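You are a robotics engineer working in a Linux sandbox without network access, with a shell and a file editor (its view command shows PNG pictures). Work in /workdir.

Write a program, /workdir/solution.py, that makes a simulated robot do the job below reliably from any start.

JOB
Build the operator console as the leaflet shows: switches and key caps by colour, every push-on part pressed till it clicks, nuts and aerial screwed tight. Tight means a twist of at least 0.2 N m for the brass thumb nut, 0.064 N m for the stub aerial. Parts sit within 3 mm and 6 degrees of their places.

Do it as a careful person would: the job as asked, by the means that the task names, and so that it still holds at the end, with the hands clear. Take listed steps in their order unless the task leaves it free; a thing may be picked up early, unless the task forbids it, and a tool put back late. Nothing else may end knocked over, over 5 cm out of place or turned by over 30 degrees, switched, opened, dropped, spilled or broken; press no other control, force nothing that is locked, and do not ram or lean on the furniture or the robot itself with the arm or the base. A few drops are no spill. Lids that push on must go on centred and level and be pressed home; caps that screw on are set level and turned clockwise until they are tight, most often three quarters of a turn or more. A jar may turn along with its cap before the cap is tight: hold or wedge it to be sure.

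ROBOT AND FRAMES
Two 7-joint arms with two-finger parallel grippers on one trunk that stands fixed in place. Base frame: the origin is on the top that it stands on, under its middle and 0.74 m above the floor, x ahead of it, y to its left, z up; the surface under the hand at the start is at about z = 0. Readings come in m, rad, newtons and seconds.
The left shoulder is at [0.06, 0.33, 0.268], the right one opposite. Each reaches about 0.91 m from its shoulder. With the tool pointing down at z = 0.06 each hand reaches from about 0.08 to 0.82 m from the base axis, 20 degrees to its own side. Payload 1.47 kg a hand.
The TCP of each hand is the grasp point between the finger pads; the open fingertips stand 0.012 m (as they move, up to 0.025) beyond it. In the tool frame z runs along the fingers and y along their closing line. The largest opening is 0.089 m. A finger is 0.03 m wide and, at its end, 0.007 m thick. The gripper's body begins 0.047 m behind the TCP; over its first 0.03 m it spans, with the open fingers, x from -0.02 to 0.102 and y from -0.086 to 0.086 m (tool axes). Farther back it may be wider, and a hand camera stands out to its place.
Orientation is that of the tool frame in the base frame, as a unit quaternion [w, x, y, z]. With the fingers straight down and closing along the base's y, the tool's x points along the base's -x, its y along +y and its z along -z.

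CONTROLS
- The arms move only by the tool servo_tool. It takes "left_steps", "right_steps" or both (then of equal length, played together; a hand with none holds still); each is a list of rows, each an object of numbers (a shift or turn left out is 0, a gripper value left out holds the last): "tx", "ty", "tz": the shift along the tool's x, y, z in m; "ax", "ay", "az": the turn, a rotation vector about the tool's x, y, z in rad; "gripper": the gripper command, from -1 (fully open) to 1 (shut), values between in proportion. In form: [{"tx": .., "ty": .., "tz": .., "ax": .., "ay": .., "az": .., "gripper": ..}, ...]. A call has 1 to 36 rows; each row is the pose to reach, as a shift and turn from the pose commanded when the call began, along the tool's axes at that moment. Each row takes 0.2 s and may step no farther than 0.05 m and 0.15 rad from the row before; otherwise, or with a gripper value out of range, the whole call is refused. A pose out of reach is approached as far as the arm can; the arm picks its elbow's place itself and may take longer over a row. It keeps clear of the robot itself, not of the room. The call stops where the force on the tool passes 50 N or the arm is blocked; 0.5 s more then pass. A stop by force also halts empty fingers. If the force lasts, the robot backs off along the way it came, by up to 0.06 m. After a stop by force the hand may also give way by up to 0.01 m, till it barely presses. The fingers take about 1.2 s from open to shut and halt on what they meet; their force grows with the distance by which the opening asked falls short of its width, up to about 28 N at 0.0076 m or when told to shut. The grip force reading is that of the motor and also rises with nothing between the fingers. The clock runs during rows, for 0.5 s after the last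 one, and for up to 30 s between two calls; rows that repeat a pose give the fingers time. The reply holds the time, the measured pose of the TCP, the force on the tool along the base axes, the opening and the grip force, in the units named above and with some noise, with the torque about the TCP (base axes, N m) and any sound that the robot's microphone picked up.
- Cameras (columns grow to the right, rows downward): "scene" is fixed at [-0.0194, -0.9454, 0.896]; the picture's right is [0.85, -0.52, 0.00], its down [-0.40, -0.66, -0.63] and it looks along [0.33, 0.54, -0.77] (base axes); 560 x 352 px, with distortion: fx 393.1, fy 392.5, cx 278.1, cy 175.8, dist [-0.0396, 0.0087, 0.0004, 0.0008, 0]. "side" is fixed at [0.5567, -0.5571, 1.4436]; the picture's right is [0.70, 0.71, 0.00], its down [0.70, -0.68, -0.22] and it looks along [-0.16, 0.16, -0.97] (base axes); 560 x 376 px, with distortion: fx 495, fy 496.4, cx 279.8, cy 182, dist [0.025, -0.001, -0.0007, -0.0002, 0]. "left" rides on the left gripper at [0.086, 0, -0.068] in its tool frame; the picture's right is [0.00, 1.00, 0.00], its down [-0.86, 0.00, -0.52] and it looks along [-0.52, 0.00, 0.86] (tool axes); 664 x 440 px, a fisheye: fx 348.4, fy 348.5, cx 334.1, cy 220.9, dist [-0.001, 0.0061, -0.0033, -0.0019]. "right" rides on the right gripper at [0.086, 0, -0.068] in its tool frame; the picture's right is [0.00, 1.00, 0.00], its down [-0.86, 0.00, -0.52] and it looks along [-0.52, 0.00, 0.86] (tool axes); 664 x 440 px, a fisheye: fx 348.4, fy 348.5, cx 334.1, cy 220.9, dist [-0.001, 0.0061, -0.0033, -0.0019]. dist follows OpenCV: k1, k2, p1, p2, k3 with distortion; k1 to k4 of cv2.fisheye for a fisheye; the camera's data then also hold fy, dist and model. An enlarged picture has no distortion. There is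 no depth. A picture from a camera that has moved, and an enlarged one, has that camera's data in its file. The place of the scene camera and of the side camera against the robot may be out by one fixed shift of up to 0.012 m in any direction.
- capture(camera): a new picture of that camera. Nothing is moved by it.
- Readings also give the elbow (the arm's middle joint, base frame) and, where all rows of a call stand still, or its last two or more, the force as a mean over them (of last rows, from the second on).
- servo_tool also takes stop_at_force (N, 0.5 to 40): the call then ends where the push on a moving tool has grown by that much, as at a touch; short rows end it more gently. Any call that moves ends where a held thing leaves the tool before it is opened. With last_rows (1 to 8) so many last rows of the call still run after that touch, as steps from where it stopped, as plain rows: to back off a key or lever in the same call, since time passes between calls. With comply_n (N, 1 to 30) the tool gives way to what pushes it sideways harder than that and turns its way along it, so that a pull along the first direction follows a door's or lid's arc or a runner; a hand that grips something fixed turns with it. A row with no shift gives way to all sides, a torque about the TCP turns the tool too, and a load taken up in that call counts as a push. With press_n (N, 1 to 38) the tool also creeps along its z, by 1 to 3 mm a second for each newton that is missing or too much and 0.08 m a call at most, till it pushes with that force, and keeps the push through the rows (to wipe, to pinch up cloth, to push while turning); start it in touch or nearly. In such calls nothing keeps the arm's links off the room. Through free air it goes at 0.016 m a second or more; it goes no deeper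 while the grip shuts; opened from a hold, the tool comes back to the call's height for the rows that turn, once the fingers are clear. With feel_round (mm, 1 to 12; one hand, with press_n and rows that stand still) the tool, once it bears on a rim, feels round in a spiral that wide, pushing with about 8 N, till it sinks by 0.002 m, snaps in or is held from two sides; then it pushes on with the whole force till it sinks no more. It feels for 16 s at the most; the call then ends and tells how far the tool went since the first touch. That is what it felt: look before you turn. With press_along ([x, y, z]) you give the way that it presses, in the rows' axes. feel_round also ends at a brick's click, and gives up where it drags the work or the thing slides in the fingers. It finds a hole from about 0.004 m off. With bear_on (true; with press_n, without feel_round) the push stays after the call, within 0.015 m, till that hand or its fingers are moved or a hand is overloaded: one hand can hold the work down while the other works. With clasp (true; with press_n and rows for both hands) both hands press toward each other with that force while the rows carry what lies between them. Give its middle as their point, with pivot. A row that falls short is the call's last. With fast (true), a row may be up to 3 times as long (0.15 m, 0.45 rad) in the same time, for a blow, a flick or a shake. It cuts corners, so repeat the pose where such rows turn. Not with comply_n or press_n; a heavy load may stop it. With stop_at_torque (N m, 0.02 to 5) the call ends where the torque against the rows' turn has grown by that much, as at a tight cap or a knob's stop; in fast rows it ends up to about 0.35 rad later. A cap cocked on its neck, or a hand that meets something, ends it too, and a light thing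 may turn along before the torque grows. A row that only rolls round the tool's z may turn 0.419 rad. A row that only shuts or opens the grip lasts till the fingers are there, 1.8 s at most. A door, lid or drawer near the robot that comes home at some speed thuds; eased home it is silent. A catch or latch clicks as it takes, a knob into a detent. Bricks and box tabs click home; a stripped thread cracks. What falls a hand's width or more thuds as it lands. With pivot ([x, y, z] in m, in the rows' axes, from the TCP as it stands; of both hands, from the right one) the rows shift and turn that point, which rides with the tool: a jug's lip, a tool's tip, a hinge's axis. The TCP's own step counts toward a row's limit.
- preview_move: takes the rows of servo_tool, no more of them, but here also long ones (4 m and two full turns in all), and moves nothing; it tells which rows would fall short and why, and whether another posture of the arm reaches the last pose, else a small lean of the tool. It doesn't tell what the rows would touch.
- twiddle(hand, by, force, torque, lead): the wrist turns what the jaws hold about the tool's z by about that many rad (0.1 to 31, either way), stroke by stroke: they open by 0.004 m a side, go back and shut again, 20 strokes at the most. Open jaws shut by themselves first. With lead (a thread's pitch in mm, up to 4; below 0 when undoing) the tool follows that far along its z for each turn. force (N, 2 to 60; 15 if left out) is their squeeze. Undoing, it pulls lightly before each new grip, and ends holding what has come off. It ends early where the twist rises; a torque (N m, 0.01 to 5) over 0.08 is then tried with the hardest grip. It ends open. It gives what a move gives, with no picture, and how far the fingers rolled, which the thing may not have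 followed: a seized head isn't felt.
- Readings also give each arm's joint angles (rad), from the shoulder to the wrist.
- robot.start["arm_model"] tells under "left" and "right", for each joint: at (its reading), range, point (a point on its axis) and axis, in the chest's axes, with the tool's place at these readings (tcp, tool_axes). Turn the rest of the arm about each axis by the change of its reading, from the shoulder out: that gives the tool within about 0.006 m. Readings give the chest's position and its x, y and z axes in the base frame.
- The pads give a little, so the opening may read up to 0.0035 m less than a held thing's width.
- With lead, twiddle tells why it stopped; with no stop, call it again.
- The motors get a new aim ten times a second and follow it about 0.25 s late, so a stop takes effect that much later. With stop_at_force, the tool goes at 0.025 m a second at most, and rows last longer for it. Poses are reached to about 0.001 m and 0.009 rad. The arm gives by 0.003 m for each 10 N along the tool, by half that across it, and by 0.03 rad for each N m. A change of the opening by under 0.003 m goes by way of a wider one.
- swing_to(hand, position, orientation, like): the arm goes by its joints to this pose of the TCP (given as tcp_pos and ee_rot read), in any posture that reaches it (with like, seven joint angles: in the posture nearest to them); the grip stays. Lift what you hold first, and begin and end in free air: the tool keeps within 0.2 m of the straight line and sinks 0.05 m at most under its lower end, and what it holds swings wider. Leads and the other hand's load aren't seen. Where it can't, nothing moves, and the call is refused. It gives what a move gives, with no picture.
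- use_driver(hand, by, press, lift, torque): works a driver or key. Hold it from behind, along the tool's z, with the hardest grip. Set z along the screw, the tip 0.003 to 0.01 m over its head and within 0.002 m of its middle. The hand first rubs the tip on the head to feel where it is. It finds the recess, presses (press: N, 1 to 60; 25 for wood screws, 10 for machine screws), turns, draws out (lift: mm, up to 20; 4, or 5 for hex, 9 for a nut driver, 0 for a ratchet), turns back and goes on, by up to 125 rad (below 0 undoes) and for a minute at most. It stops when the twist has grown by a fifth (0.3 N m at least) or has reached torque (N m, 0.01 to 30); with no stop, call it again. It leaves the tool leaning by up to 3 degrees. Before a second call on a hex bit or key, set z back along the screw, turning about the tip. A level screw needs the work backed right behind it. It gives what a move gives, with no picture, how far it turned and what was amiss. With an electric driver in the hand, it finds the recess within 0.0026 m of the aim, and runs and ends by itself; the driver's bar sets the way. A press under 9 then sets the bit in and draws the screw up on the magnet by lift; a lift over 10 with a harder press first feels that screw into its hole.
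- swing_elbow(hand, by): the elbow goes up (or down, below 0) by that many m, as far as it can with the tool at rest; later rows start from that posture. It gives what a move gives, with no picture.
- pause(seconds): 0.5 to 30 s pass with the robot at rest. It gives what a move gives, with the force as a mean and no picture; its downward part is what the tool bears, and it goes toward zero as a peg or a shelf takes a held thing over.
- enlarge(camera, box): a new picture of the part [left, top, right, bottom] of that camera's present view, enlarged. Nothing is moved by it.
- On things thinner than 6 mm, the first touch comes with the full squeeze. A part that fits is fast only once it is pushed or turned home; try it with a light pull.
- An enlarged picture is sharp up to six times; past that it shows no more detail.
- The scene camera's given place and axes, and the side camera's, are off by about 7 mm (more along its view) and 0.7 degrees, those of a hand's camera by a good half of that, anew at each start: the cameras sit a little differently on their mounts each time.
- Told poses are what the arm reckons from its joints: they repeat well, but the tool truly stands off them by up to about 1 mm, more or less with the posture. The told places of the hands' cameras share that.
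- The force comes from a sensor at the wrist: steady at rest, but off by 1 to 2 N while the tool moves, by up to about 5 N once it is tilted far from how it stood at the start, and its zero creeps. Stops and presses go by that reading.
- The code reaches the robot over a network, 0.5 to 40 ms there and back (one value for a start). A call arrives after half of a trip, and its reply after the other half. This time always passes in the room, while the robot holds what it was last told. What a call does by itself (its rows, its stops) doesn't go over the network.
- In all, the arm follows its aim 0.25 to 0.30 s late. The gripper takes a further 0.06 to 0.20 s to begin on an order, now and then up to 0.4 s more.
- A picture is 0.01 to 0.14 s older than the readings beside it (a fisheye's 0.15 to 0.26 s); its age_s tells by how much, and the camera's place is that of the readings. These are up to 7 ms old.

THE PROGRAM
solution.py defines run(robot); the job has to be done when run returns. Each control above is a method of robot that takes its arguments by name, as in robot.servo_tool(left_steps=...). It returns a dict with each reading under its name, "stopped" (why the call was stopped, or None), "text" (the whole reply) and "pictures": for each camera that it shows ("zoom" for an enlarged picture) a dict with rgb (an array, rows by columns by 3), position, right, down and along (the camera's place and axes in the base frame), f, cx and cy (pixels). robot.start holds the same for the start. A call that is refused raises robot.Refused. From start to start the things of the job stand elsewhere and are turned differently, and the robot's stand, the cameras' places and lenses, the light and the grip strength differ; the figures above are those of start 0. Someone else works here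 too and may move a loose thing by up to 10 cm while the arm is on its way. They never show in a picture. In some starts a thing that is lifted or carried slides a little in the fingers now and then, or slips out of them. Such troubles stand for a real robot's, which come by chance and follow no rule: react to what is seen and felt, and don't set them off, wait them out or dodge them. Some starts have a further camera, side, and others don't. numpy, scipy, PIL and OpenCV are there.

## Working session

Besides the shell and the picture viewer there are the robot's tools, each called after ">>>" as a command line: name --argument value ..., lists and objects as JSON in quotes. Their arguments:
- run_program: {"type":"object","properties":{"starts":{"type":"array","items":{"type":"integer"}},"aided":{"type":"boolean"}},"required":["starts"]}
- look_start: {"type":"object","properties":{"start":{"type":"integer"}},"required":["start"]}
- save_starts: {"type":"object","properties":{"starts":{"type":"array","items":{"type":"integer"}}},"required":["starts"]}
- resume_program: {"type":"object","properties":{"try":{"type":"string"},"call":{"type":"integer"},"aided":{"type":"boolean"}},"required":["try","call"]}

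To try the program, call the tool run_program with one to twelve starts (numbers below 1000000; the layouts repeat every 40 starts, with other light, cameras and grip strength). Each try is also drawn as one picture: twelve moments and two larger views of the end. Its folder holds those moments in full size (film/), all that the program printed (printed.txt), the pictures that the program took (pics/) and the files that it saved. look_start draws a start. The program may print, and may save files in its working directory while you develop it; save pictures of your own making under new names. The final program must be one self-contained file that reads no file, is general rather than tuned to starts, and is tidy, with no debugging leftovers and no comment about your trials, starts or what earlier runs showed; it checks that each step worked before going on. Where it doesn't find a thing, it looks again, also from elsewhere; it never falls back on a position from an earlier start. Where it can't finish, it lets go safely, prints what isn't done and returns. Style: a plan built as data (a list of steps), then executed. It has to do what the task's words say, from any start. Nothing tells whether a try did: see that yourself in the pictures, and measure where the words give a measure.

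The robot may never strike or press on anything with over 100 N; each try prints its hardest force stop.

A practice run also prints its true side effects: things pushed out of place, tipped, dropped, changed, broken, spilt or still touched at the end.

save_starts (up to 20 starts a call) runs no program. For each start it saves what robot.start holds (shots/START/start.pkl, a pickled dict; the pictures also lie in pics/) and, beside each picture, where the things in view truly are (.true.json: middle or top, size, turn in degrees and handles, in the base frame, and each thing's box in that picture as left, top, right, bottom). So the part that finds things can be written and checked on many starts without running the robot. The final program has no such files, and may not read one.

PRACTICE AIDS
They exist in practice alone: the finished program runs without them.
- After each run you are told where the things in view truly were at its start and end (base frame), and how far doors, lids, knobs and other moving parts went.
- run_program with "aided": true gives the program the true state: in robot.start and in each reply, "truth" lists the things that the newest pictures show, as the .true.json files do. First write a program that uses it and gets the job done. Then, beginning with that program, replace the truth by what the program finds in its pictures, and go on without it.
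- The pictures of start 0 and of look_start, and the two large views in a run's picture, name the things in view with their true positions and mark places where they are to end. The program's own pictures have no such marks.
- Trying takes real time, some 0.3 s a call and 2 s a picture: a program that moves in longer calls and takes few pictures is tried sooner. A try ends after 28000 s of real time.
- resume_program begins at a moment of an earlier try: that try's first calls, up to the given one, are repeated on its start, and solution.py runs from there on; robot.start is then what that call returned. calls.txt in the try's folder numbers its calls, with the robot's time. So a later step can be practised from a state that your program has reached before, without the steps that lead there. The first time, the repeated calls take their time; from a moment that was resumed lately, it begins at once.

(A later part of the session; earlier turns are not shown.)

```bash
cd /workdir; cat src/c_hand.py; cat src/z_debug.py; cat dev/f.sh dev/view.py dev/t_comb.py dev/load.py
```

```text
# ------------------------------------------------------------------------------ the hands
# A stance is (x, y, z, heading, pitch) of the TCP. At pitch 0 the fingers point straight down;
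# they close across the heading, and the camera looks along it.

WIDEST = 0.0887
FINGER_HALF = 0.0155    # half the width of a finger
SHOULDER_HEIGHT, UPPER_ARM, FOREARM = 0.268, 0.298, 0.351
ARM_GIVE = 0.0003       # metres for each newton along the tool
LOOK_ANGLE = 0.36       # between the fingers and the middle of the camera's free view

# Joint angles of an arm that points straight ahead: on its perch, and in two ways at its gate.
AT_REST = (0, 0, 0, 1.9, 0, 1.3, 0)
ELBOW_UP = (0, -0.8, 0, 2.77, 0, 1.16, 0)
ELBOW_OUT = (0.68, -0.92, -0.6, 2.75, -0.46, 1.27, 0.45)


class Mishap(Exception):
    """Something did not go as it should; the step is tried again."""


class Loss(Mishap):
    """A part is no longer where it was."""

    def __init__(self, thing):
        super().__init__(f'the {thing.part} is no longer where it was')
        self.thing = thing


class Impasse(Exception):
    """The job cannot be carried on."""


def tools_at(stances):
    stances = np.atleast_2d(stances)
    tools = np.tile(np.eye(4), (len(stances), 1, 1))
    tools[:, :3, :3] = Rotation.from_euler('ZY', stances[:, 3:] + [0, np.pi]).as_matrix()
    tools[:, :3, 3] = stances[:, :3]
    return tools


def tool_at(stance):
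    return tools_at(stance)[0]


def stance_of(tool):
    heading = np.arctan2(-tool[0, 1], tool[1, 1])
    lean = tool[:2, 2] @ [np.cos(heading), np.sin(heading)]
    return np.r_[tool[:3, 3], heading, np.arctan2(-lean, -tool[2, 2])]


def raised(stance, by):
    return stance + [0, 0, by, 0, 0]


def vantage(point, distance, heading, pitch):
    """The stance from which the camera has the point in the middle of its free view."""
    tool = tool_at([0, 0, 0, heading, pitch])
    sight = tool[:3, :3] @ [-np.sin(LOOK_ANGLE), 0, np.cos(LOOK_ANGLE)]
    return np.r_[point - distance * sight - apply(tool, Lens.NOMINAL[:3, 3]), heading, pitch]


def hand_spheres(opening):
    """Spheres (x, y, z, radius, in the tool frame) that cover the gripper and its camera."""
    tip, half = fingertip_reach(opening) / MM, opening / MM / 2
    finger = [(x, half + 3.6, tip - back, 3.7) for x in (-12, -6, 0, 6, 12) for back in (3.6, 11)]
    finger += [(x, half + 6.5, tip - back, 6.5) for x in (-9, 9) for back in (22, 33)]
    finger += [(x, half + 11.5, tip - back, 5) for x in (-3, 3) for back in (13, 20)]
    finger += [(0, half + 9, tip - 30, 9)]
    finger += [(0, half + 14, tip - 52, 15), (0, half + 27, tip - 76, 16)]
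    finger += [(0, 26, z, 28) for z in (-72, -105, -135)]
    body = [(0, 0, -72, 28), (0, 0, -150, 42), (0, 0, -185, 52), (0, 0, -245, 45),
            (-36, 0, -100, 29), (92, 0, -83, 21), (60, 0, -105, 12)]
    return np.vstack([finger, np.multiply(finger, [1, -1, 1, 1]), body]) * MM


def load_spheres(name, held):
    """Spheres (in the tool frame) that cover a held part."""
    kind = KINDS[name]
    half = kind.size[:2] / 2
    radius = 0.006 if kind.large else norm(half) if kind.turns else half[0]
    points = [(0, 0, radius)]
    if kind.large:
        points = [(x, y, 0.003) for x in np.linspace(-half[0], half[0], 15)
                  for y in np.linspace(-half[1], half[1], 9)]
    return np.c_[apply(held, points), np.full(len(points), radius)]


class Hand:
    """One arm with its gripper and camera."""

    def __init__(self, robot, name):
        self.robot, self.name, self.reading = robot, name, robot.start
        self.side = 1 if name == 'left' else -1
        self.shoulder = np.array([0.06, 0.33 * self.side])
        self.lens = Lens()
        self.fisheye = robot.capture(camera=name)['pictures'][name]
        self.aim = self.tool
        self.load = None        # the held part, with its pose in the tool frame
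        self.span = 0.0         # the opening with which it was taken
        self.clicked = False
        self.rest = self.perch(0.5, 0.36)

    def perch(self, reach, height):
        """A stance high up at the arm's own side, out of the other's way."""
        outward = 1.2 * self.side
        return np.r_[self.out_at(outward, reach), height, outward + np.pi, 0]

    def gate(self, stance):
        """A stance in free air, by way of which the arm folds to one close to its base."""
        return np.r_[self.out_at(self.bearing(stance), 0.25), 0.2, stance[3], 0]

    def out_at(self, bearing, reach):
        return self.shoulder + reach * np.array([np.cos(bearing), np.sin(bearing)])

    def order(self, control, **arguments):
        """Works one of the robot's controls, and listens for a catch that takes or lets go."""
        self.reading = getattr(self.robot, control)(**arguments)
        heard = ' '.join(re.findall(r'^heard.*', self.reading['text'], re.MULTILINE))
        self.clicked = (self.clicked or 'snap' in heard or 'click' in heard) and 'pop' not in heard

    def read(self, key):
        return np.array(self.reading[f'{self.name}_{key}'])

    @property
    def tool(self):
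        tool = pose(*self.read('tcp_pos'))
        tool[:3, :3] = Rotation.from_quat(np.roll(self.read('ee_rot'), -1)).as_matrix()
        return tool

    @property
    def stance(self):
        return stance_of(self.aim)

    @property
    def opening(self):
        return float(self.read('gripper_width'))

    @property
    def resting(self):
        return norm(self.aim[:3, 3] - self.rest[:3]) < 0.02

    @property
    def contorted(self):
        """Whether the upper arm has rolled too far for the elbow to be swung back."""
        return abs(self.read('joint angles')[2]) > QUARTER

    @property
    def miss(self):
        """How far the tool is from where it was sent."""
        return step_of(inv(self.aim) @ self.tool)

    def bearing(self, places):
        offset = np.asarray(places)[..., :2] - self.shoulder
        return np.arctan2(offset[..., 1], offset[..., 0])

    def twist(self, stances):
        """About how far the last joint is from the middle of its range."""
        return wrap(stances[..., 3] - self.bearing(stances) - np.pi)

    def wrists(self, tools):
        """Where the forearm ends, from the shoulder, for each pose of the tool."""
        heads = tools[:, :3] @ [0, 0, -0.25, 1] - [*self.shoulder, SHOULDER_HEIGHT]
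        inward = np.cross(np.cross([0, 0, 1], heads), tools[:, :3, 2])
        return heads + 0.076 * inward / norm(inward, axis=1, keepdims=True)

    def reach_to_spare(self, stances):
        """How far the worst of the stances is from stretching or folding the arm, or meeting the other."""
        stances = np.atleast_2d(stances)
        if np.abs(self.twist(stances)).max() > 2.75:
            return -1.0
        span = norm(self.wrists(tools_at(stances)), axis=1)
        apart = norm(stances[:, :2] - self.shoulder * [1, -1], axis=1)
        return min(span.min() - 0.104, 0.64 - span.max(), apart.min() - 0.18)

    def folds(self, stances):
        """Whether any of the stances folds the arm so far that the elbow has to go aside."""
        return norm(self.wrists(tools_at(stances)), axis=1).min() < 0.145

    def spheres(self, stances, opening, load):
        """For each stance the centres, and the radii, of spheres that cover forearm, hand and load."""
        tools, local = tools_at(stances), hand_spheres(opening)
        if load:
            local = np.vstack([local, load_spheres(load.name, load.place)])
        centres = np.einsum('sij,kj->ski', tools[:, :3, :3], local[:, :3]) + tools[:, None, :3, 3]
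        wrists = self.wrists(tools)
        span = norm(wrists, axis=1, keepdims=True)
        along = (UPPER_ARM ** 2 - FOREARM ** 2 + span ** 2) / (2 * span)
        upward = [0, 0, 1] - wrists * wrists[:, 2:] / span ** 2
        upward *= np.sqrt(np.maximum(UPPER_ARM ** 2 - along ** 2, 0)) / norm(upward, axis=1, keepdims=True)
        forearms = np.linspace(wrists, wrists * along / span + upward, 7, axis=1)[:, :4]
        return (np.hstack([centres, forearms + [*self.shoulder, SHOULDER_HEIGHT]]),
                np.r_[local[:, 3], 0.055, 0.048, 0.048, 0.048])

    def between(self, stances, shift=0.04, turn=0.13):
        """Stances along straight lines through the given ones, never past the wrist's stop."""
        path = [stances[0]]
        for goal in stances[1:]:
            start = path[-1]
            swept = wrap(self.bearing(goal) - self.bearing(start)) + self.twist(goal) - self.twist(start)
            change = np.r_[goal[:3] - start[:3], swept, goal[4] - start[4]]
            count = int(max(norm(change[:3]) / shift, norm(change[3:]) / turn)) + 1
            path += [start + change * (i + 1) / count for i in range(count)]
        return np.array(path[1:])

    def rows(self, path):
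        rows, turn = [], np.zeros(3)
        for tool in tools_at(path):
            shift, short = np.split(step_of(inv(self.aim) @ tool), 2)
            # Past half a turn the rotation vector has to go on the long way round.
            ways = np.outer(1 + np.array([0, -1, 1]) * 2 * np.pi / (norm(short) + 1e-12), short)
            turn = ways[norm(ways - turn, axis=1).argmin()]
            rows.append(dict(zip(('tx', 'ty', 'tz', 'ax', 'ay', 'az'), np.r_[shift, turn].tolist())))
        return rows

    def can_follow(self, stances):
        path = self.between([self.stance, *stances], 0.15, 0.5)
        preview = self.robot.preview_move(**{f'{self.name}_steps': self.rows(path[:22])})
        return 'fall short' not in preview['text']

    def servo(self, rows, **options):
        self.order('servo_tool', **{f'{self.name}_steps': rows}, **options)
        if self.load and self.opening < 0.7 * self.span:
            lost, self.aim = Thing(self.load.name, self.tool @ self.load.place), self.tool
            self.let_go(self.span - self.opening + 0.006)
            raise Loss(lost)

    def follow(self, stances, shift=0.04, **options):
        """Moves through the stances; returns False if something stopped the hand."""
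        path = self.between([self.stance, *stances], shift)
        for part in np.array_split(path, len(path) // 20 + 1):
            self.servo(self.rows([*part, part[-1]]), **options)
            self.aim = tool_at(part[-1])
            if not self.reading['stopped'] and norm(self.miss[:3]) > 0.0012:
                self.servo([{}])
            if self.reading['stopped'] or norm(self.miss[:3]) > 0.005:
                self.aim = self.tool
                return False
            # Rows count from the commanded pose, which the arm misses by a little each time.
            self.aim = self.aim @ nudge(0.3 * self.miss)
        return True

    def move(self, *stances, **options):
        if not self.follow(stances, **options):
            raise Mishap(f'the {self.name} hand was stopped on its way')

    def settle(self, stance):
        """Moves to the stance, and makes up for what the arm misses it by."""
        for _ in range(4):
            self.move(stance, shift=0.01)
            self.aim = self.tool
            if norm(self.aim[:2, 3] - stance[:2]) < 0.0003:
                break

    def swing(self, stance, posture):
        """Goes to the stance by the joints, into the posture; returns False if it cannot."""
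        turn = Rotation.from_matrix(tool_at(stance)[:3, :3])
        like = posture + self.side * np.r_[-self.bearing(stance), np.zeros(5), self.twist(stance)]
        try:
            self.order('swing_to', hand=self.name, position=stance[:3].tolist(),
                       orientation=np.roll(turn.as_quat(), 1).tolist(), like=like.tolist())
        except self.robot.Refused:
            return False
        self.aim = self.tool
        return True

    def swing_home(self):
        perches = (self.perch(reach, height) for reach in (0.42, 0.5, 0.35) for height in (0.36, 0.44, 0.52))
        if any(self.swing(perch, AT_REST) for perch in perches):
            self.move(self.rest)
        if not self.resting:
            raise Mishap(f'the {self.name} hand found no way to its rest')

    def lift_elbow(self):
        """Keeps the elbow from drifting out of the arm's usual posture."""
        if abs(np.sin(self.read('joint angles')[1:3]).prod()) > 0.2 and not self.contorted:
            with suppress(self.robot.Refused):
                self.order('swing_elbow', hand=self.name, by=0.3)
                self.aim = self.tool

    def set_jaws(self, opening):
        if abs(opening - self.opening) > 0.002:
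            self.servo([dict(gripper=float(np.clip(1 - 2 * opening / WIDEST, -1, 1)))])

    def let_go(self, play):
        self.load = None
        self.set_jaws(self.opening + play)

    def press(self, force, **options):
        """Pushes straight down with the force, till there is a click or the hand sinks no more."""
        for _ in range(4):
            height = self.tool[2, 3]
            down = (self.aim[:3, :3].T @ [0, 0, -1]).tolist()
            self.servo([{}] * 6, press_n=force, press_along=down, **options)
            self.aim = pose(0, 0, -ARM_GIVE * max(self.read('ft_force')[2], 0)) @ self.tool
            if options or self.clicked or height - self.tool[2, 3] < 0.0008:
                break

    def ease_off(self):
        self.follow([stance_of(self.tool)])

    def turn(self, angle, lead, torque):
        """Screws by strokes; returns how far the fingers rolled and whether the torque was reached."""
        self.order('twiddle', hand=self.name, by=angle, force=15, torque=torque, lead=lead)
        self.aim = self.tool
        rolled = re.search(r'fingers rolled: (-?[\d.]+)', self.reading['text'])
        return abs(float(rolled[1])) if rolled else 0.0, 'torque' in (self.reading['stopped'] or '')

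    def look(self, point, radius):
        """An enlarged picture of what lies within the radius of the point."""
        self.order('pause', seconds=0.5)
        x, y, z = apply(inv(self.tool @ self.lens.mount), point)
        focal, aside = self.fisheye['f'], np.hypot(x, y) + 1e-9
        middle = focal * np.arctan2(aside, z) * np.array([x, y]) / aside
        middle += self.fisheye['cx'], self.fisheye['cy']
        half, size = min(focal * np.arctan2(radius, norm([x, y, z])), 185), self.fisheye['rgb'].shape[1::-1]
        middle = np.clip(middle, half, np.array(size) - half)
        box = np.r_[middle - half, middle + half].astype(int).tolist()
        picture = self.robot.enlarge(camera=self.name, box=box)['pictures']['zoom']
        # The camera's axes are told more finely than the tool's.
        axes = np.c_[picture['right'], picture['down'], picture['along']] @ Lens.NOMINAL[:3, :3].T
        tool = self.tool
        tool[:3, :3] = Rotation.from_matrix(axes).as_matrix()
        return View(picture, tool, self.opening, self.lens)




# ---- debug
import pickle, time as _time, traceback as _tb, os as _os
_LOG = open('log.txt', 'w', buffering=1); _T0 = _time.time(); _STATE = {}; _VIEWS = []
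_os.makedirs('v', exist_ok=True)
def _fmt(a):
    if isinstance(a, np.ndarray) and a.shape == (6,): return f'{(a[:3]*1000).round(1).tolist()}mm {(a[3:]*1000).round().astype(int).tolist()}mrad'
    if isinstance(a, np.ndarray): return str(a.round(3).tolist())
    if isinstance(a, float): return f'{a:.4g}' if abs(a) < .1 else f'{a:.2f}'
    return str(a)
def trace(*a, view=None, bodies=()):
    if view is not None:
        view.rec.setdefault('bodies', []).append([(s, p.copy()) for s, p in bodies]); view.rec['tag'] += ' ' + str(a[0]); view.rec['mount'] = view.lens.mount.copy()
    if a[0]: print(f"[{_STATE.get('t', 0):.0f}/{_time.time()-_T0:.0f}]", *map(_fmt, a), *([f"v{view.rec['i']}"] if view is not None else []), file=_LOG)
def extra(hand): return [l for l in hand.reading['text'].split('\n') if l and not l.startswith(('left_', 'right_', 'chest', 'time_s', 'strokes')) and 'joints allow' not in l and 'changed by as much' not in l]
def say(tag, hand, stance):
    if tag == 'over' and hand.folds([stance]): trace('folded', hand.read('joint angles').round(2).tolist())
    trace(tag, round((hand.tool[2, 3] - stance[2]) / MM, 1), ((hand.tool[:2, 3] - stance[:2]) / MM).round(1), 'F', hand.read('ft_force').round(0).astype(int), *([extra(hand)] if extra(hand) else []))
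def _world():
    b = _STATE['b'].bench
    return b.shell and (b.shell.place.copy(), [(t.name, t.place.copy(), t.score, t.stray) for t in b.things], [(t.name, t.place) for t in b.fitted])
_look = Hand.look
def _look2(self, point, radius):
    v = _look(self, point, radius); p = _STATE['zoom']; i = len(_VIEWS); cv2.imwrite(f'v/{i}.png', p['rgb'][:, :, ::-1])
    v.rec = dict(i=i, f=p['f'], cx=p['cx'], cy=p['cy'], tool=v.tool, w=self.opening, world=_world(), hand=self.name, mount=self.lens.mount.copy(), grey=self.lens.grey, tag='', t=_STATE.get('t'), point=np.array(point), load=self.load and (self.load.name, self.load.place.copy()), q=self.read('joint angles'))
    _VIEWS.append(v.rec); return v
Hand.look = _look2
def _wrap(cls, name, after):
    f = getattr(cls, name)
    def g(self, *a, **k):
        try: r = f(self, *a, **k)
        except Mishap as e: raise
        after(self, r, *a, **k); return r
    setattr(cls, name, g)
_d = lambda t: f'{t.name}({t.middle[0]:.3f},{t.middle[1]:.3f},{f"z{t.middle[2]*1000:.0f}," if abs(t.middle[2]) > .001 else ""}{np.degrees(yaw_of(t.place)):.0f};{t.score:.2f})'
_wrap(Builder, 'calibrate', lambda s, r, h, *a: trace('mount', h.name, step_of(inv(Lens.NOMINAL) @ h.lens.mount), _d(s.bench.shell), s.bench.shell.middle))
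_wrap(Builder, 'survey', lambda s, r: trace('survey', *map(_d, [t for t in s.bench.things if t.name != 'clutter'])))
_wrap(Builder, 'measure', lambda s, r, h, t: trace('measured', _d(r), 'moved', ((r.middle - t.middle)[:2] * 1000).round(1), f'v{len(_VIEWS)-1}'))
_wrap(Builder, 'pick', lambda s, r, *a: trace('picked', *((r.name, 'w', r.opening, 'gf', float(r.read('grasp_force')), r.stance.round(2), 'q', r.read('joint angles').round(1).tolist()) if r else ('NONE',))))
_wrap(Hand, 'swing_home', lambda s, r, *a: _STATE['b'].bench.shell and trace('swung', s.name))
_wrap(Hand, 'swing', lambda s, r, st, a: a is AT_REST or trace('gate', r, s.read('joint angles').round(2).tolist()))
_wrap(Builder, 'go', lambda s, r, h, g, **k: r or trace('no way', h.name, g))
_wrap(Builder, 'set_down', lambda s, r, h, *a: trace('set down', _d(s.bench.things[-1])))
_wrap(Builder, 'observe', lambda s, r, p, *a, **k: s.bench.shell and trace('observe', np.array(p[:2]), r and f"v{r.rec['i']}"))
class _Spy:
    def __init__(s, r): s._r = r; s.start = r.start; s.Refused = r.Refused
    def __getattr__(s, n):
        def f(**k):
            if _STATE.get('n', 0) > 1900 and not _STATE.get('cap'): _STATE['cap'] = 1; raise Impasse('call cap')
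            try: r = getattr(s._r, n)(**k)
            except s.Refused as e: trace('REFUSED', n, str(e)[:200]); raise
            _STATE['t'] = r.get('time_s', _STATE.get('t', 0)); _STATE['n'] = _STATE.get('n', 0) + 1
            if n == 'swing_elbow': _STATE['elbows'] = _STATE.get('elbows', 0) + 1; trace('elbow', k['hand'], np.round(_STATE['q'][k['hand']][1:3], 1), np.round(r[k['hand'] + '_joint angles'][1:3], 1), ((np.array(r[k['hand'] + '_tcp_pos']) - _STATE['p'][k['hand']]) * 1000).round(1), r['stopped'] or '')
            if 'left_tcp_pos' in r: _STATE['q'] = {h: r[h + '_joint angles'] for h in ('left', 'right')}; _STATE['p'] = {h: np.array(r[h + '_tcp_pos']) for h in ('left', 'right')}
            if n == 'enlarge': _STATE['zoom'] = r['pictures']['zoom']
            if n == 'preview_move' and 'short' in r['text']: trace('preview', r['text'][:200])
            odd = [l for l in r['text'].split('\n') if l.startswith('heard') and 'snap' not in l]
            if odd or (r['stopped'] and 'stop_at_force' not in k and 'feel_round' not in k and n != 'twiddle') or (r['stopped'] and 'left' in r['stopped'].replace('left hand','').replace('left tool','')): trace('!!', n, r['stopped'], odd)
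            return r
        return f
_init = Builder.__init__
def _init2(self, robot): _STATE['b'] = self; _init(self, robot)
Builder.__init__ = _init2
_co = Builder.carry_out
def _co2(self, step):
    _STATE['step'] = step
    _STATE.setdefault('snaps', []).append(pickle.dumps(dict(call=_STATE['n'], step=next(i for i, s in enumerate(PLAN) if s is step), shell=self.bench.shell.place, things=[(t.name, t.place, t.score, t.stray) for t in self.bench.things], fitted=[(t.name, t.place) for t in self.bench.fitted], lens=[(h.lens.mount, h.lens.grey) for h in self.hands])))
    trace('=====', step.part, 'call', _STATE['n']); return _co(self, step)
Builder.carry_out = _co2
_run = run
def run(robot):
    try: _run(_Spy(robot))
    except Exception: print(_tb.format_exc()[-900:]); trace(_tb.format_exc())
    finally:
        for r in _VIEWS: r['bodies'] = [[([s.__dict__ for s in so], p) for so, p in b] for b in r.get('bodies', [])]
        pickle.dump(dict(views=_VIEWS, snaps=_STATE.get('snaps'), grey={h.name: h.lens.grey for h in _STATE['b'].hands}), open('log.pkl', 'wb')); trace('end')
f () { grep -v "] elbow" runs/${R:-022}_start$1/log.txt | awk -v a=$2 -v b=$3 '{t=$1; gsub(/\[/,"",t); split(t,x,"/"); if (x[1]+0>=a && x[1]+0<=b) print}' | sed -e 's/ q \[.*//; s/^\[\([0-9]*\)\/[0-9]*\] /\1 /; s/, /,/g; s/mrad//g; s/ gf [^ ]*//' | cut -c1-${4:-150}; }
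# usage: view.py run ids...  -> tmp/view.png
from load import *
from PIL import Image, ImageDraw
def rundata(run):
    d=glob.glob(f'/workdir/runs/{run}*')[0] if '_' not in run else f'/workdir/runs/{run}'
    return d,pickle.load(open(d+'/log.pkl','rb'))
def getview(d,L,i,lens=None):
    r=L['views'][i]; rgb=np.array(Image.open(f'{d}/v/{i}.png').convert('RGB'))
    if lens is None:
        lens=Lens(); lens.mount=r['mount']; lens.grey=L['grey'][r['hand']]
    v=View(dict(rgb=rgb,f=r['f'],cx=r['cx'],cy=r['cy']),r['tool'],r['w'],lens); v.rgb=rgb; v.rec=r; return v
def solids(ds):
    o=[]
    for dd in ds:
        s=Solid.__new__(Solid); s.__dict__.update(dd); o.append(s)
    return o
def draw(v,groups,size=760,gap=0.001):
    im=Image.fromarray(v.rgb); k=size/max(im.size); im=im.resize((int(im.size[0]*k),int(im.size[1]*k)),Image.LANCZOS); dr=ImageDraw.Draw(im)
    for g,c in zip(groups,['magenta','cyan','lime','red']*3):
        try: pts,px,_,_=expected_edges(v,g,[],gap)
        except Exception as e: continue
        for x,y in (px+.5)*k-.5: dr.point([(x,y),(x+1,y)],fill=c)
    dr.text((4,4),f"{v.rec['i']} {v.rec['tag']}",fill='yellow'); return im
def sheet(ims,name='/workdir/tmp/view.png',cols=2):
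    cols=min(cols,len(ims)); w=max(i.size[0] for i in ims); h=max(i.size[1] for i in ims)
    S=Image.new('RGB',(w*cols,h*((len(ims)+cols-1)//cols)))
    for k,i in enumerate(ims): S.paste(i,(w*(k%cols),h*(k//cols)))
    S.save(name)
def snap(L,k):
    s=pickle.loads(L['snaps'][k]); b=Bench(); b.shell=Thing('shell',s['shell']); b.things=[Thing(*t) for t in s['things']]; b.fitted=[Thing(*t) for t in s['fitted']]; return s,b
if __name__=='__main__':
    d,L=rundata(sys.argv[1]); ids=[int(a) for a in sys.argv[2:]]; n=len(ids); cols=1 if n==1 else 2 if n<=4 else 3 if n<=9 else 4; size=[1000,760,520,400][cols-1]
    ims=[]
    for i in ids:
        v=getview(d,L,i); G=[[(solids(so),p) for so,p in b] for b in v.rec['bodies']]
        if os.environ.get('RAW'): G=[]
        ims.append(draw(v,G,size,0.002))
    sheet(ims,cols=cols)
class FakeRobot:
    start={f'{n}_{k}':v for n in('left','right') for k,v in dict(tcp_pos=[.3,0,.3],ee_rot=[0,0,1,0],gripper_width=.088).items()}
    def capture(s,camera): return dict(pictures={camera:None})
def builder(L,k):
    s,b=snap(L,k); B=Builder(FakeRobot()); B.bench=b
    for h,(m,g) in zip(B.hands,s['lens']): h.lens.mount=m; h.lens.grey=g; h.aim=tool_at(h.rest)
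    return s,B
def culprit(bench,stance,spheres,without=None):
    T=tool_at(stance); C=apply(T,spheres[:,:3]); best=(9,)
    names=['feet']+[t.name for t in bench.things if t is not without]+['wall','shell']+[t.name for t in bench.fitted]
    for n,(so,pl) in zip(names,bench.scene(without)):
        for j,s in enumerate(so):
            g=s.distance(apply(inv(pl),C))-spheres[:,3]; i=g.argmin()
            if g[i]<best[0]: best=(round(g[i]*1000,1),n,j,(spheres[i]*1000).round().tolist()) if g[i]*1000<best[0] else best
            if g[i]*1000<best[0]: best=(round(g[i]*1000,1),n,j,(spheres[i]*1000).round().tolist())
    return best
from view import *
import time
main.trace=lambda *a,**k: OUT.append(a[1:])
main._d=lambda t: f'{t.name}({t.middle[0]:.3f},{t.middle[1]:.3f},z{t.middle[2]*1000:.0f},{np.degrees(yaw_of(t.place)):.0f};{t.score:.2f})'
def world(v):
    s,th,fi=v.rec['world']; b=Bench(); b.shell=Thing('shell',s); b.things=[Thing(*t) for t in th]; b.fitted=[Thing(*t) for t in fi]; return b
CASES={'017_start13':[(37,'encoder',(.31,-.14)),(41,'joystick',(.3,-.306)),(45,'green switch',(.33,-.177)),(49,'red switch',(.292,-.25)),(53,'yellow switch',(.291,-.201)),(57,'blue switch',(.345,-.309)),(61,'green cap',(.354,-.242))],
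'017_start15':[(27,'nut',(.305,-.234)),(31,'yellow cap',(.299,-.39)),(35,'knob',(.309,-.326)),(39,'grip',(.29,-.346)),(43,'aerial',(.285,-.28)),(47,'blue cap',(.355,-.405)),(51,'nut',(.346,-.381))],
'016_start7':[(30,'motor',(.41,.225)),(31,'motor',(.41,.225)),(40,'motor',(.41,.225))]}
if os.path.exists('cases.py'): exec(open('cases.py').read())
if __name__=='__main__':
  ims=[]
  for r in sys.argv[1:]:
    d,L=rundata(r); extra=[]
    for i,part,xy in CASES[r]:
        v=getview(d,L,i)
        if 'world' in v.rec: b=world(v)
        else: s,b=snap(L,1); b.forget(b.named('motor'))
        b.things+=extra; OUT=[]; t=time.time(); n=len(b.named(part)); b.comb(v,part,v.rec['point'],0.15)
        new=[x for x in b.named(part) if x.stray and x not in extra]
        print(r,i,'OK ' if new and norm(new[0].middle[:2]-xy)<.012 else 'BAD',*OUT[0][:4],f'{time.time()-t:.1f}s',flush=True)
        if new and r!='016_start7': extra+=new
        if new:
            im=draw(v,[[new[0].body]],v.rgb.shape[0]*2,0.001); c=v.pixels(new[0].middle+[0,0,.01])*2; ims.append(im.crop((c[0]-130,c[1]-130,c[0]+130,c[1]+130)))
  sheet(ims,f'/workdir/tmp/comb{len(sys.argv)}.png',cols=6)
import sys,pickle,glob,types,os
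sys.path.insert(0,'/workdir/dev')
import numpy as np, faulthandler; faulthandler.enable()
np.set_printoptions(precision=4,suppress=True,linewidth=160)
src=''.join(open(f).read() for f in sorted(glob.glob('/workdir/src/[a-y]_*.py')))
open('/workdir/dev/main.py','w').write(src)
from main import *
import main
from truth import truth
def oldviews(run):
    L=pickle.load(open(f'/workdir/runs/{run}/log.pkl','rb')); lens={'left':Lens(),'right':Lens()}; V=[]
    for p in L:
        T=np.eye(4); T[:3,:3]=Rotation.from_matrix(np.c_[p['right'],p['down'],p['along']]@Lens.NOMINAL[:3,:3].T).as_matrix(); T[:3,3]=p['tcp']
        v=View(p,T,p['w'],lens[p['hand']]); v.rgb=p['rgb']; v.tag=p['tag']; V.append(v)
    for l in lens.values():
        vs=[v for v in V if v.lens is l][:2]
        if vs: l.grey=np.percentile(np.vstack([v.image[:500:4,::4].reshape(-1,3) for v in vs]),45,0)
    return V
TN={'battery pack':'battery','circuit board':'board','face plate':'plate','rumble motor':'motor','brass thumb nut':'nut','joystick module':'joystick','joystick grip':'grip','encoder module':'encoder','speed knob':'knob'}
def tr(s): return [(TN.get(t['name'],t['name'].replace(' key','')),np.array(t['centre']),np.radians(t['yaw'])) for t in truth(s)]
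RUNS=[os.path.basename(r) for r in sorted(glob.glob('/workdir/runs/01[01]_start*'))]
```

```bash
cd /workdir; cat src/a_shapes.py
```

```text
"""Builds the operator console.

The hand cameras survey the bench, and every part is recognised and measured by matching a
simple solid model of it to the pictures. PLAN lists the leaflet's steps; each is carried out
by the hand that reaches best, and is checked by sight, touch and sound before the next one.
Lengths are in metres, except in the tables of shapes and steps, which are in millimetres.
"""
import re
from contextlib import suppress
from copy import copy
from dataclasses import dataclass
from itertools import islice

import cv2
import numpy as np
from numpy.linalg import inv, norm
from scipy.spatial.transform import Rotation

MM = 0.001
QUARTER = np.pi / 2


# ------------------------------------------------------------------------------ geometry

def wrap(angle):
    return (angle + np.pi) % (2 * np.pi) - np.pi


def nudge(step):
    """The transform of a shift and a rotation vector."""
    out = np.eye(4)
    out[:3, 3] = step[:3]
    out[:3, :3] = Rotation.from_rotvec(step[3:]).as_matrix()
    return out


def step_of(transform):
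    return np.r_[transform[:3, 3], Rotation.from_matrix(transform[:3, :3]).as_rotvec()]


def pose(x, y, z=0.0, yaw=0.0):
    return nudge(np.array([x, y, z, 0, 0, yaw]))


def yaw_of(transform):
    return np.arctan2(transform[1, 0], transform[0, 0])


def apply(transform, points):
    return np.asarray(points) @ transform[:3, :3].T + transform[:3, 3]


class Solid:
    """An upright box (size is a pair) or cylinder (size is a diameter), given in mm.

    It may be bored through, taper to another size at its top, and lean along y.
    """

    def __init__(self, colour, heights, size, at=(0, 0), bore=None, top=None, lean=0):
        self.colour = colour
        self.round = np.ndim(size) == 0
        self.low = np.array([*at, heights[0]]) * MM
        self.high = np.array([at[0], at[1] + lean, heights[1]]) * MM
        walls = [(size, size if top is None else top)] + ([] if bore is None else [(bore, bore)])
        self.walls = [np.array([np.ones(2) * end for end in wall]) * MM / 2 for wall in walls]
        self.faces = [self.planes(wall) for wall in self.walls]
        self.bounds = self.planes([self.walls[0].max(0)] * 2)
        self.frame, self.top = np.eye(4), self.high[2]

    def turned(self, frame):
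        """A copy of the solid in another attitude."""
        other = copy(self)
        other.bounds, *other.faces = (
            (normals @ frame[:3, :3].T, offsets - normals @ inv(frame)[:3, 3])
            for normals, offsets in [self.bounds, *self.faces])
        other.frame = frame
        other.top = other.outline(np.zeros(3), MM)[0][:, 2].max()
        return other

    def planes(self, wall):
        sides = 20 if self.round else 4
        angle = np.arange(sides) * 2 * np.pi / sides
        out = np.c_[np.cos(angle), np.sin(angle)]
        low, high = (out @ end[:2] + (half[0] if self.round else np.abs(out) @ half)
                     for end, half in zip((self.low, self.high), wall))
        slope = (low - high) / (self.high[2] - self.low[2])
        normals = np.vstack([[0, 0, 1], [0, 0, -1], np.c_[out, slope]])
        offsets = np.r_[self.high[2], -self.low[2], low + slope * self.low[2]]
        length = norm(normals, axis=1)
        return normals / length[:, None], offsets / length

    def depth(self, eye, rays):
        """How far along each ray the solid begins; infinite where the ray misses it."""
        spans = []
        for normals, offsets in self.faces:
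            rate = normals @ rays.T + 1e-15
            cut = (offsets - normals @ eye)[:, None] / rate
            spans.append((np.where(rate < 0, cut, -np.inf).max(0),
                          np.where(rate > 0, cut, np.inf).min(0)))
        enter, leave = spans[0]
        for into, out in spans[1:]:
            enter = np.where((into <= enter + 1e-9) & (out > enter), out + 1e-9, enter)
        return np.where((enter < leave) & (enter > 0), enter, np.inf)

    def shades(self, points):
        """The colours of points on the solid, which are lighter where it faces up."""
        normals, offsets = self.faces[0]
        upward = (normals[:, 2:] * (normals @ points.T - offsets[:, None] > -1e-6)).max(0)
        dim = 0.4 if self.colour in ('steel', 'brass') else 0.55
        return np.outer(dim + (1 - dim) * upward ** 3, COLOURS[self.colour])

    def distance(self, points):
        """At least how far each point is from the solid; below zero inside it."""
        bounds, outer, *bore = (normals @ points.T - offsets[:, None]
                                for normals, offsets in [self.bounds, *self.faces])
        return np.max([bounds.max(0), outer.max(0), *(-wall[2:].max(0) for wall in bore)], 0)

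    def outline(self, eye, gap):
        """Points along the edges and silhouette lines, with the lines' directions."""
        points, directions, lines = [], [], []
        for low, high in self.walls:
            if self.round:
                count = int(np.clip(2 * np.pi * low[0] / gap, 16, 60))
                angle = np.arange(count) * 2 * np.pi / count
                out = np.c_[np.cos(angle), np.sin(angle), 0 * angle]
                points += [self.low + out * low[0], self.high + out * high[0]]
                directions += [np.cross([0, 0, 1], out)] * 2
                to_eye = apply(inv(self.frame), eye) - self.low
                radius = low[0] + (high[0] - low[0]) * to_eye[2] / (self.high[2] - self.low[2])
                if norm(to_eye[:2]) > abs(radius):
                    spread = np.arccos(radius / norm(to_eye[:2]))
                    for turn in np.arctan2(to_eye[1], to_eye[0]) + np.array([spread, -spread]):
                        out = np.array([np.cos(turn), np.sin(turn), 0])
                        lines.append((self.low + out * low[0], self.high + out * high[0]))
            else:
                signs = np.array([[1, 1, 0], [-1, 1, 0], [-1, -1, 0], [1, -1, 0]])
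                foot, head = self.low + signs * [*low, 0], self.high + signs * [*high, 0]
                for i in range(4):
                    lines += [(foot[i], foot[i - 1]), (head[i], head[i - 1]), (foot[i], head[i])]
        for start, end in lines:
            length = norm(end - start)
            count = int(min(length / gap, 40))
            if count > 1:
                points.append(np.linspace(start, end, count + 2)[1:-1])
                directions.append(np.tile((end - start) / length, (count, 1)))
        return apply(self.frame, np.vstack(points)), np.vstack(directions) @ self.frame[:3, :3].T


def cast(scene, eye, rays):
    """The depth and the colour that each ray meets in a scene, a list of (solids, pose)."""
    nearest, colours = np.full(len(rays), np.inf), np.ones((len(rays), 3))
    for solids, place in scene:
        start, ways = apply(inv(place), eye), rays @ place[:3, :3]
        for solid in solids:
            depth = solid.depth(start, ways)
            hit = depth < nearest
            if hit.any():
                nearest[hit] = depth[hit]
                colours[hit] = solid.shades(start + ways[hit] * depth[hit, None])
    return nearest, colours


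# ------------------------------------------------------------------------------ the kit

# Colours as multiples of the bench's grey.
COLOURS = dict(
    black=(.25, .23, .23), grey=(1, .96, .96), steel=(1.2, 1.12, 1.08), white=(1.85, 1.8, 1.7),
    cream=(1.55, 1.43, 1.3), pcb=(.38, .68, .44), lcd=(.8, .9, .7), shade=(.75, .75, .75),
    red=(1.4, .25, .2), blue=(.25, .58, 1.25), yellow=(1.7, 1.25, .12), green=(.22, .9, .44),
    orange=(1.7, .69, .2), brass=(1.22, .78, .14), felt=(1.5, 1.55, .15))
KEYS = dict(red=64, blue=34, yellow=4, green=-26)


def mark(colour, height, size, at=(0, 0)):
    return Solid(colour, (height - .01, height + .02), size, at)


def chamfered(colour, heights, size, at=(0, 0), chamfer=1):
    low, high = heights
    return [Solid(colour, (low, high - chamfer), size, at),
            Solid(colour, (high - chamfer, high), size, at, top=size - 2 * chamfer)]


@dataclass
class Kind:
    solids: list
    turns: int = 0          # yaws in which it looks the same; 0 if it is round
    widths: tuple = ()      # between jaws that close along its y and, if they may, its x
    tips: float = 0         # height of the fingertips over its foot
    hold: tuple = (0, 0)    # where the jaws take it
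    large: bool = False
    tipped: str = ''        # what a toppled part becomes when it is tipped over towards its x

    def __post_init__(self):
        self.widths, self.tips = np.array(self.widths, ndmin=1) * MM, self.tips * MM
        self.hold = np.array([*self.hold, 0]) * MM
        self.points = np.vstack([solid.outline(np.zeros(3), MM)[0] for solid in self.solids])
        self.size = np.ptp(self.points, axis=0)

    def toppled(self, quarters, tipped):
        """The kind as it lies when it has fallen backwards by so many quarter turns."""
        frame = nudge(np.array([0, 0, 0, 0, -quarters * QUARTER, 0]))
        points = apply(frame, self.points)
        size = np.ptp(points, axis=0)
        frame[:3, 3] = -points.min(0) - size * [0.5, 0.5, 0]
        return Kind([solid.turned(frame) for solid in self.solids], self.turns if quarters == 2 else 1,
                    size[1::-1] / MM, size[2] / MM / 2 - 3, tipped=tipped)


KINDS = {
    'shell': Kind([
        Solid('black', (3, 30.7), (259.8, 159.8), bore=(252.3, 152.3)),
        Solid('grey', (3, 8.6), (252.3, 152.3)),
        Solid('black', (8.6, 12.8), (56.5, 38.5), (0, 47), bore=(51.7, 33.7)),
        Solid('black', (3, 22), (20.8, 20.8), (60, 94)),
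        *chamfered('brass', (22, 28.3), 5.8, (60, 94)),
        *(Solid('black', (8.6, 13.9), 27.1, (x, 47), bore=20.6) for x in (-68, 68)),
        *(Solid('grey', (8.6, 30.7), 14.1, (x, 30)) for x in (-112, 112)),
        *(solid for x in (-112, 112) for solid in chamfered('grey', (30.7, 42.7), 8.4, (x, 30))),
        *(solid for x in (-89, 89) for solid in chamfered('grey', (8.6, 21), 6, (x, -56)))],
        1, large=True),
    'board': Kind([
        Solid('pcb', (0, 3), (199.7, 79.6)),
        Solid('steel', (3, 16.3), (31.9, 19.8), (0, 19)),
        Solid('black', (3, 6.6), (34.1, 34.1), (-72, 4), bore=(29.2, 29.2)),
        Solid('cream', (3, 6.6), (25.2, 25.2), (68, 24), bore=(20.4, 20.4)),
        *(Solid(colour, (3, 6.6), (21.1, 21.1), (x, -18), bore=(16.3, 16.3))
          for colour, x in KEYS.items())], 1, (20, 32), 6, (0, 19), True),
    'plate': Kind([
        Solid('cream', (0, 3), (260, 160)),
        Solid('black', (3, 17.4), (56.6, 27.2), (0, 6)),
        mark('lcd', 17.4, (48.2, 18.2), (0, 6)),
        mark('shade', 3, 22.1, (-72, -22)),
        mark('shade', 3, 14.1, (68, -2)),
        *(mark('shade', 3, 10.1, (x, 30)) for x in (-112, 112)),
        *(mark('shade', 3, 13.1, (x, -44)) for x in KEYS.values())], 1, (28, 57), 6, (0, 6), True),
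    'leaflet': Kind([Solid('white', (0, 258), (422, 194), top=(422, 44), lean=75)], 1, large=True),
    'ball': Kind([Solid('shade', (0, 25), 70, top=92), Solid('felt', (25, 58), 66, top=56),
                  Solid('felt', (58, 74), 56, top=20)], large=True),
    'clutter': Kind([Solid('shade', (0, 40), 36)]),
    'motor': Kind([*chamfered('steel', (0, 18.6), 19.8, chamfer=0.85), Solid('brass', (18.6, 21.1), 12)],
                  0, 20, 7),
    'battery': Kind([Solid('blue', (0, 19.3), (31.2, 49.6)), mark('white', 19.3, (22.2, 40.1))],
                    2, (50, 32), 6.5),
    'encoder': Kind([Solid('cream', (0, 15.5), (19, 19)), *chamfered('steel', (15.5, 32.9), 6)],
                    4, (19, 19), 6),
    'joystick': Kind([Solid('black', (0, 15.6), (27.7, 27.7)), Solid('steel', (15.6, 16.9), 22.2, top=7.9),
                      *chamfered('steel', (16.9, 35.7), 7.9)], 4, (28, 28), 6),
    'nut': Kind([Solid('brass', (0, 5), 18), Solid('brass', (5, 16.1), 25), mark('black', 16.1, 8.7)],
                0, 25.6, 5),
    'knob': Kind(chamfered('orange', (0, 16.3), 28, chamfer=0.85), 0, 28, 4),
    'grip': Kind([Solid('black', (0, 14), 17.8), Solid('black', (14, 16.3), 17.8, top=25),
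                  Solid('black', (16.3, 30.8), 25), Solid('black', (30.8, 35.1), 25, top=21.1)], 0, 25, 16),
    'aerial': Kind([Solid('black', (0, 17), 18.5), Solid('black', (17, 45), 15.8, top=14.2),
                    Solid('black', (45, 49.4), 14.2, top=11)], 0, 18, 18),
    **{f'{colour} switch': Kind([Solid(colour, (0, 15.4), (14.9, 14.9)), *chamfered('white', (15.4, 30.8), 6)],
                                4, (15, 15), 6) for colour in KEYS},
    **{f'{colour} cap': Kind([Solid(colour, (0, 10.8), 20), Solid(colour, (10.8, 13), 20, top=18.2)],
                             0, 20, 3) for colour in KEYS},
}
SMALL_PARTS = [name for name, kind in KINDS.items() if kind.tips and not kind.large]
KINDS.update({f'lying {name}': KINDS[name].toppled(1, name) for name in SMALL_PARTS})
KINDS.update({f'upturned {name}': KINDS[name].toppled(2, f'lying {name}') for name in SMALL_PARTS
              if 2 * KINDS[name].solids[-1].walls[0][1, 0] > 0.3 * KINDS[name].size[2]})


def attitudes(part):
    """The names of the ways in which the part can come to rest."""
    return [name for name in (part, f'lying {part}', f'upturned {part}') if name in KINDS]


@dataclass(eq=False)
class Thing:
    name: str
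    place: np.ndarray
    score: float = 1.0
    stray: bool = False     # it has fallen or was tipped, so it may be any way up

    @property
    def kind(self):
        return KINDS[self.name]

    @property
    def part(self):
        """Its name, whichever way up it is."""
        return self.name.split(maxsplit=1)[1] if self.kind.tipped else self.name

    @property
    def body(self):
        return self.kind.solids, self.place

    @property
    def middle(self):
        return self.place[:3, 3]
```

```bash
cd /workdir; source dev/f.sh; R=031 f 93 200 700 210 | head -70; cat runs/031_start93/printed.txt | head -30
```

```text
200 over 7.50 [0.0,0.1] F [0,0,0]
202 touch 4.90 [0.0,-0.6] F [0,0,0]
203 press 4.50 [-0.4,-0.7] F [-3,2,7]
206 felt -1.00 [-1.0,-0.1] F [0,0,1] ['the left tool went since the first touch: [-0.0007,0.0004,-0.0053]','heard: snap','stopped in row 6 (left hand): it sank and bears again,or is held from two sides; the com
210 whole 0.86 [0.1,-0.1,-0.0]mm [0,0,0]
210 deck 0.87 [0.1,0.0,-0.0]mm [0,0,0]
210 guide 0.87 [0.0,0.0,-0.0]mm [0,0,0] v24
210 after 0.95 [0.0,-0.0,0.1]mm [0,0,0] v24
210 ===== motor call 155
229 measured motor(0.446,-0.018,-0;0.26) moved [0.5,-0.5] v25
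239 held 0.74 [0.58,0.243,0.0] v26
240 picked right w 0.02 [0.45,-0.02,0.1,-2.75,-0.0]
243 !! servo_tool stopped in row 8 (right hand): the held thing left the tool; the commanded pose is now the measured one []
244 MISHAP the motor is no longer where it was
250 observe [0.384,-0.274] v27
250 comb upturned motor(0.565,-0.384,0;0.16) upturned motor(0.566,-0.308,-0;0.14) upturned motor(0.564,-0.311,-0;0.11) upturned motor(0.378,-0.215,z9,-0;0.03) upturned motor(0.249,-0.267,0;-0.00) upturned motor
262 observe [0.232,-0.121] v28
262 comb lying motor(0.046,-0.010,-22;0.24) upturned motor(0.050,-0.011,-0;0.22) upturned motor(0.105,-0.283,-0;0.16) upturned motor(0.105,-0.283,-0;0.16) lying motor(0.375,-0.203,z9,-177;-0.02) lying motor(0.3
273 observe [0.528,-0.389] v29
273 comb upturned motor(0.571,-0.386,0;0.21) upturned motor(0.435,-0.285,z28,-0;0.16) upturned motor(0.514,-0.538,0;0.05) upturned motor(0.514,-0.538,0;0.05) lying motor(0.658,-0.219,180;0.00) upturned motor(0.
284 observe [0.255,-0.392] v30
284 comb lying motor(0.076,-0.385,19;0.32) upturned motor(0.112,-0.361,-0;0.20) upturned motor(0.119,-0.323,-0;0.16) upturned motor(0.079,-0.383,0;0.16) lying motor(0.373,-0.232,z9,-106;0.04) lying motor(0.095,
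296 observe [0.52,-0.136] v31
296 comb lying motor(0.583,-0.153,-18;0.33) upturned motor(0.576,-0.082,0;0.19) motor(0.437,-0.266,z28,0;0.13) upturned motor(0.436,-0.265,z28,0;0.12) lying motor(0.435,-0.266,z28,71;0.10) motor(0.393,0.018,0;0
296 picked NONE
308 observe [0.583,-0.153] v32
308 picked NONE
311 observe [0.583,-0.153] v33
311 picked NONE
315 observe [0.583,-0.153] v34
315 picked NONE
318 observe [0.583,-0.153] v35
318 picked NONE
321 observe [0.583,-0.153] v36
321 picked NONE
325 observe [0.583,-0.153] v37
325 MISHAP no good hold on the motor was found
329 observe [0.228,-0.172] v38
329 comb lying motor(0.078,-0.275,-15;0.29) upturned motor(0.107,-0.290,0;0.20) upturned motor(0.107,-0.290,0;0.20) lying motor(0.374,-0.230,z9,-105;0.20) upturned motor(0.369,-0.230,z9,0;0.18) lying motor(0.10
339 observe [0.535,-0.179] v39
339 comb lying motor(0.584,-0.148,1;0.22) lying motor(0.584,-0.148,1;0.22) upturned motor(0.436,-0.269,z22,0;0.14) motor(0.434,-0.271,z22,0;0.14) lying motor(0.434,-0.271,z22,68;0.13) upturned motor(0.500,-0.07
350 observe [0.246,-0.453] v40
350 comb lying motor(0.076,-0.386,18;0.24) upturned motor(0.113,-0.362,0;0.20) upturned motor(0.113,-0.362,0;0.20) upturned motor(0.113,-0.362,-0;0.20) lying motor(0.114,-0.357,-126;0.12) lying motor(0.096,-0.3
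361 observe [0.504,-0.441] v41
361 comb upturned motor(0.569,-0.388,0;0.26) lying motor(0.433,-0.283,z22,-72;0.11) upturned motor(0.434,-0.286,z22,0;0.08) upturned motor(0.434,-0.286,z22,0;0.08) motor(0.433,-0.287,z22,-0;0.07) lying motor(0.
380 observe [0.227,0.143] v42
380 comb lying motor(0.257,0.316,111;0.21) lying motor(0.100,0.288,-141;0.18) upturned motor(0.101,0.283,0;0.18) upturned motor(0.101,0.283,-0;0.18) upturned motor(0.080,0.272,0;0.17) upturned motor(0.254,0.323
392 observe [0.528,0.143] v43
392 comb lying motor(0.575,0.018,-107;0.12) lying motor(0.575,0.018,-107;0.12) upturned motor(0.577,0.018,0;0.12) upturned motor(0.577,0.018,-0;0.12) motor(0.627,0.019,-0;0.01) lying motor(0.444,0.129,-143;-0.0
409 observe [0.251,-0.745] v44
409 comb upturned motor(0.209,-0.731,-0;0.04) upturned motor(0.086,-0.765,0;0.04) upturned motor(0.133,-0.731,0;0.04) upturned motor(0.153,-0.765,0;0.03) upturned motor(0.082,-0.731,0;0.03) upturned motor(0.333
420 observe [0.493,-0.779] v45
420 comb lying motor(0.627,-0.738,55;0.07) lying motor(0.627,-0.738,55;0.07) upturned motor(0.370,-0.734,0;0.06) upturned motor(0.370,-0.734,0;0.06) upturned motor(0.510,-0.736,-0;0.05) upturned motor(0.510,-0.
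434 observe [0.23,0.466] v46
434 comb upturned motor(0.082,0.385,0;0.22) upturned motor(0.107,0.367,0;0.16) upturned motor(0.107,0.367,0;0.16) lying motor(0.098,0.375,-46;0.16) lying motor(0.259,0.598,89;0.14) lying motor(0.259,0.598,89;0.
447 observe [0.519,0.446] v47
447 comb upturned motor(0.441,0.576,-0;0.24) upturned motor(0.441,0.576,-0;0.24) upturned motor(0.441,0.576,-0;0.24) lying motor(0.696,0.545,177;0.17) lying motor(0.425,0.596,-177;0.17) upturned motor(0.423,0.5
447 picked NONE
470 no way right [-0.014,-0.219,0.113,2.593,0.75]
470 no way right [0.186,-0.285,0.113,6.193,0.75]
470 observe [0.078,-0.275] None
470 picked NONE
470 preview right hand would fall short: row 1,2 (row 1: joint 1,7 at its end (1 is at the shoulder); short by 0.016 m and 0.244 rad; another posture of the arm reaches the last pose)
470 preview right hand would fall short: row 2,3 (row 2: joint 1,7 at its end (1 is at the shoulder); short by 0.01 m and 0.244 rad; another posture of the arm reaches the last pose)
470 preview right hand would fall short: row 2,3 (row 2: joint 1,7 at its end (1 is at the shoulder); short by 0.011 m and 0.192 rad; another posture of the arm reaches the last pose)
470 no way right [-0.014,-0.219,0.113,2.593,0.75]
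470 no way right [0.186,-0.285,0.113,6.193,0.75]
470 observe [0.078,-0.275] None
470 picked NONE
470 preview right hand would fall short: row 1,2 (row 1: joint 1,7 at its end (1 is at the shoulder); short by 0.016 m and 0.244 rad; another posture of the arm reaches the last pose)
motor: the motor is no longer where it was
motor: no good hold on the motor was found
motor: no good hold on the motor was found
motor: the motor is no longer where it was
motor: no good hold on the motor was found
motor: no good hold on the motor was found
motor: no good hold on the motor was found
motor: the motor is no longer where it was
motor: no good hold on the motor was found
motor: no good hold on the motor was found
motor: no good hold on the motor was found
motor: the fingers did not close on the upturned motor
Stopped: the motor could not be fitted. Not fitted: motor, battery, board, encoder, joystick, red switch, blue switch, yellow switch, green switch, plate, nut, nut, red cap, blue cap, yellow cap, green cap, knob, grip, aerial.
```

```bash
cd /workdir/dev; RAW=1 OMP_NUM_THREADS=1 timeout 200 python3 view.py 031_start93 27 28 30 38
```

```text
(no output)
```

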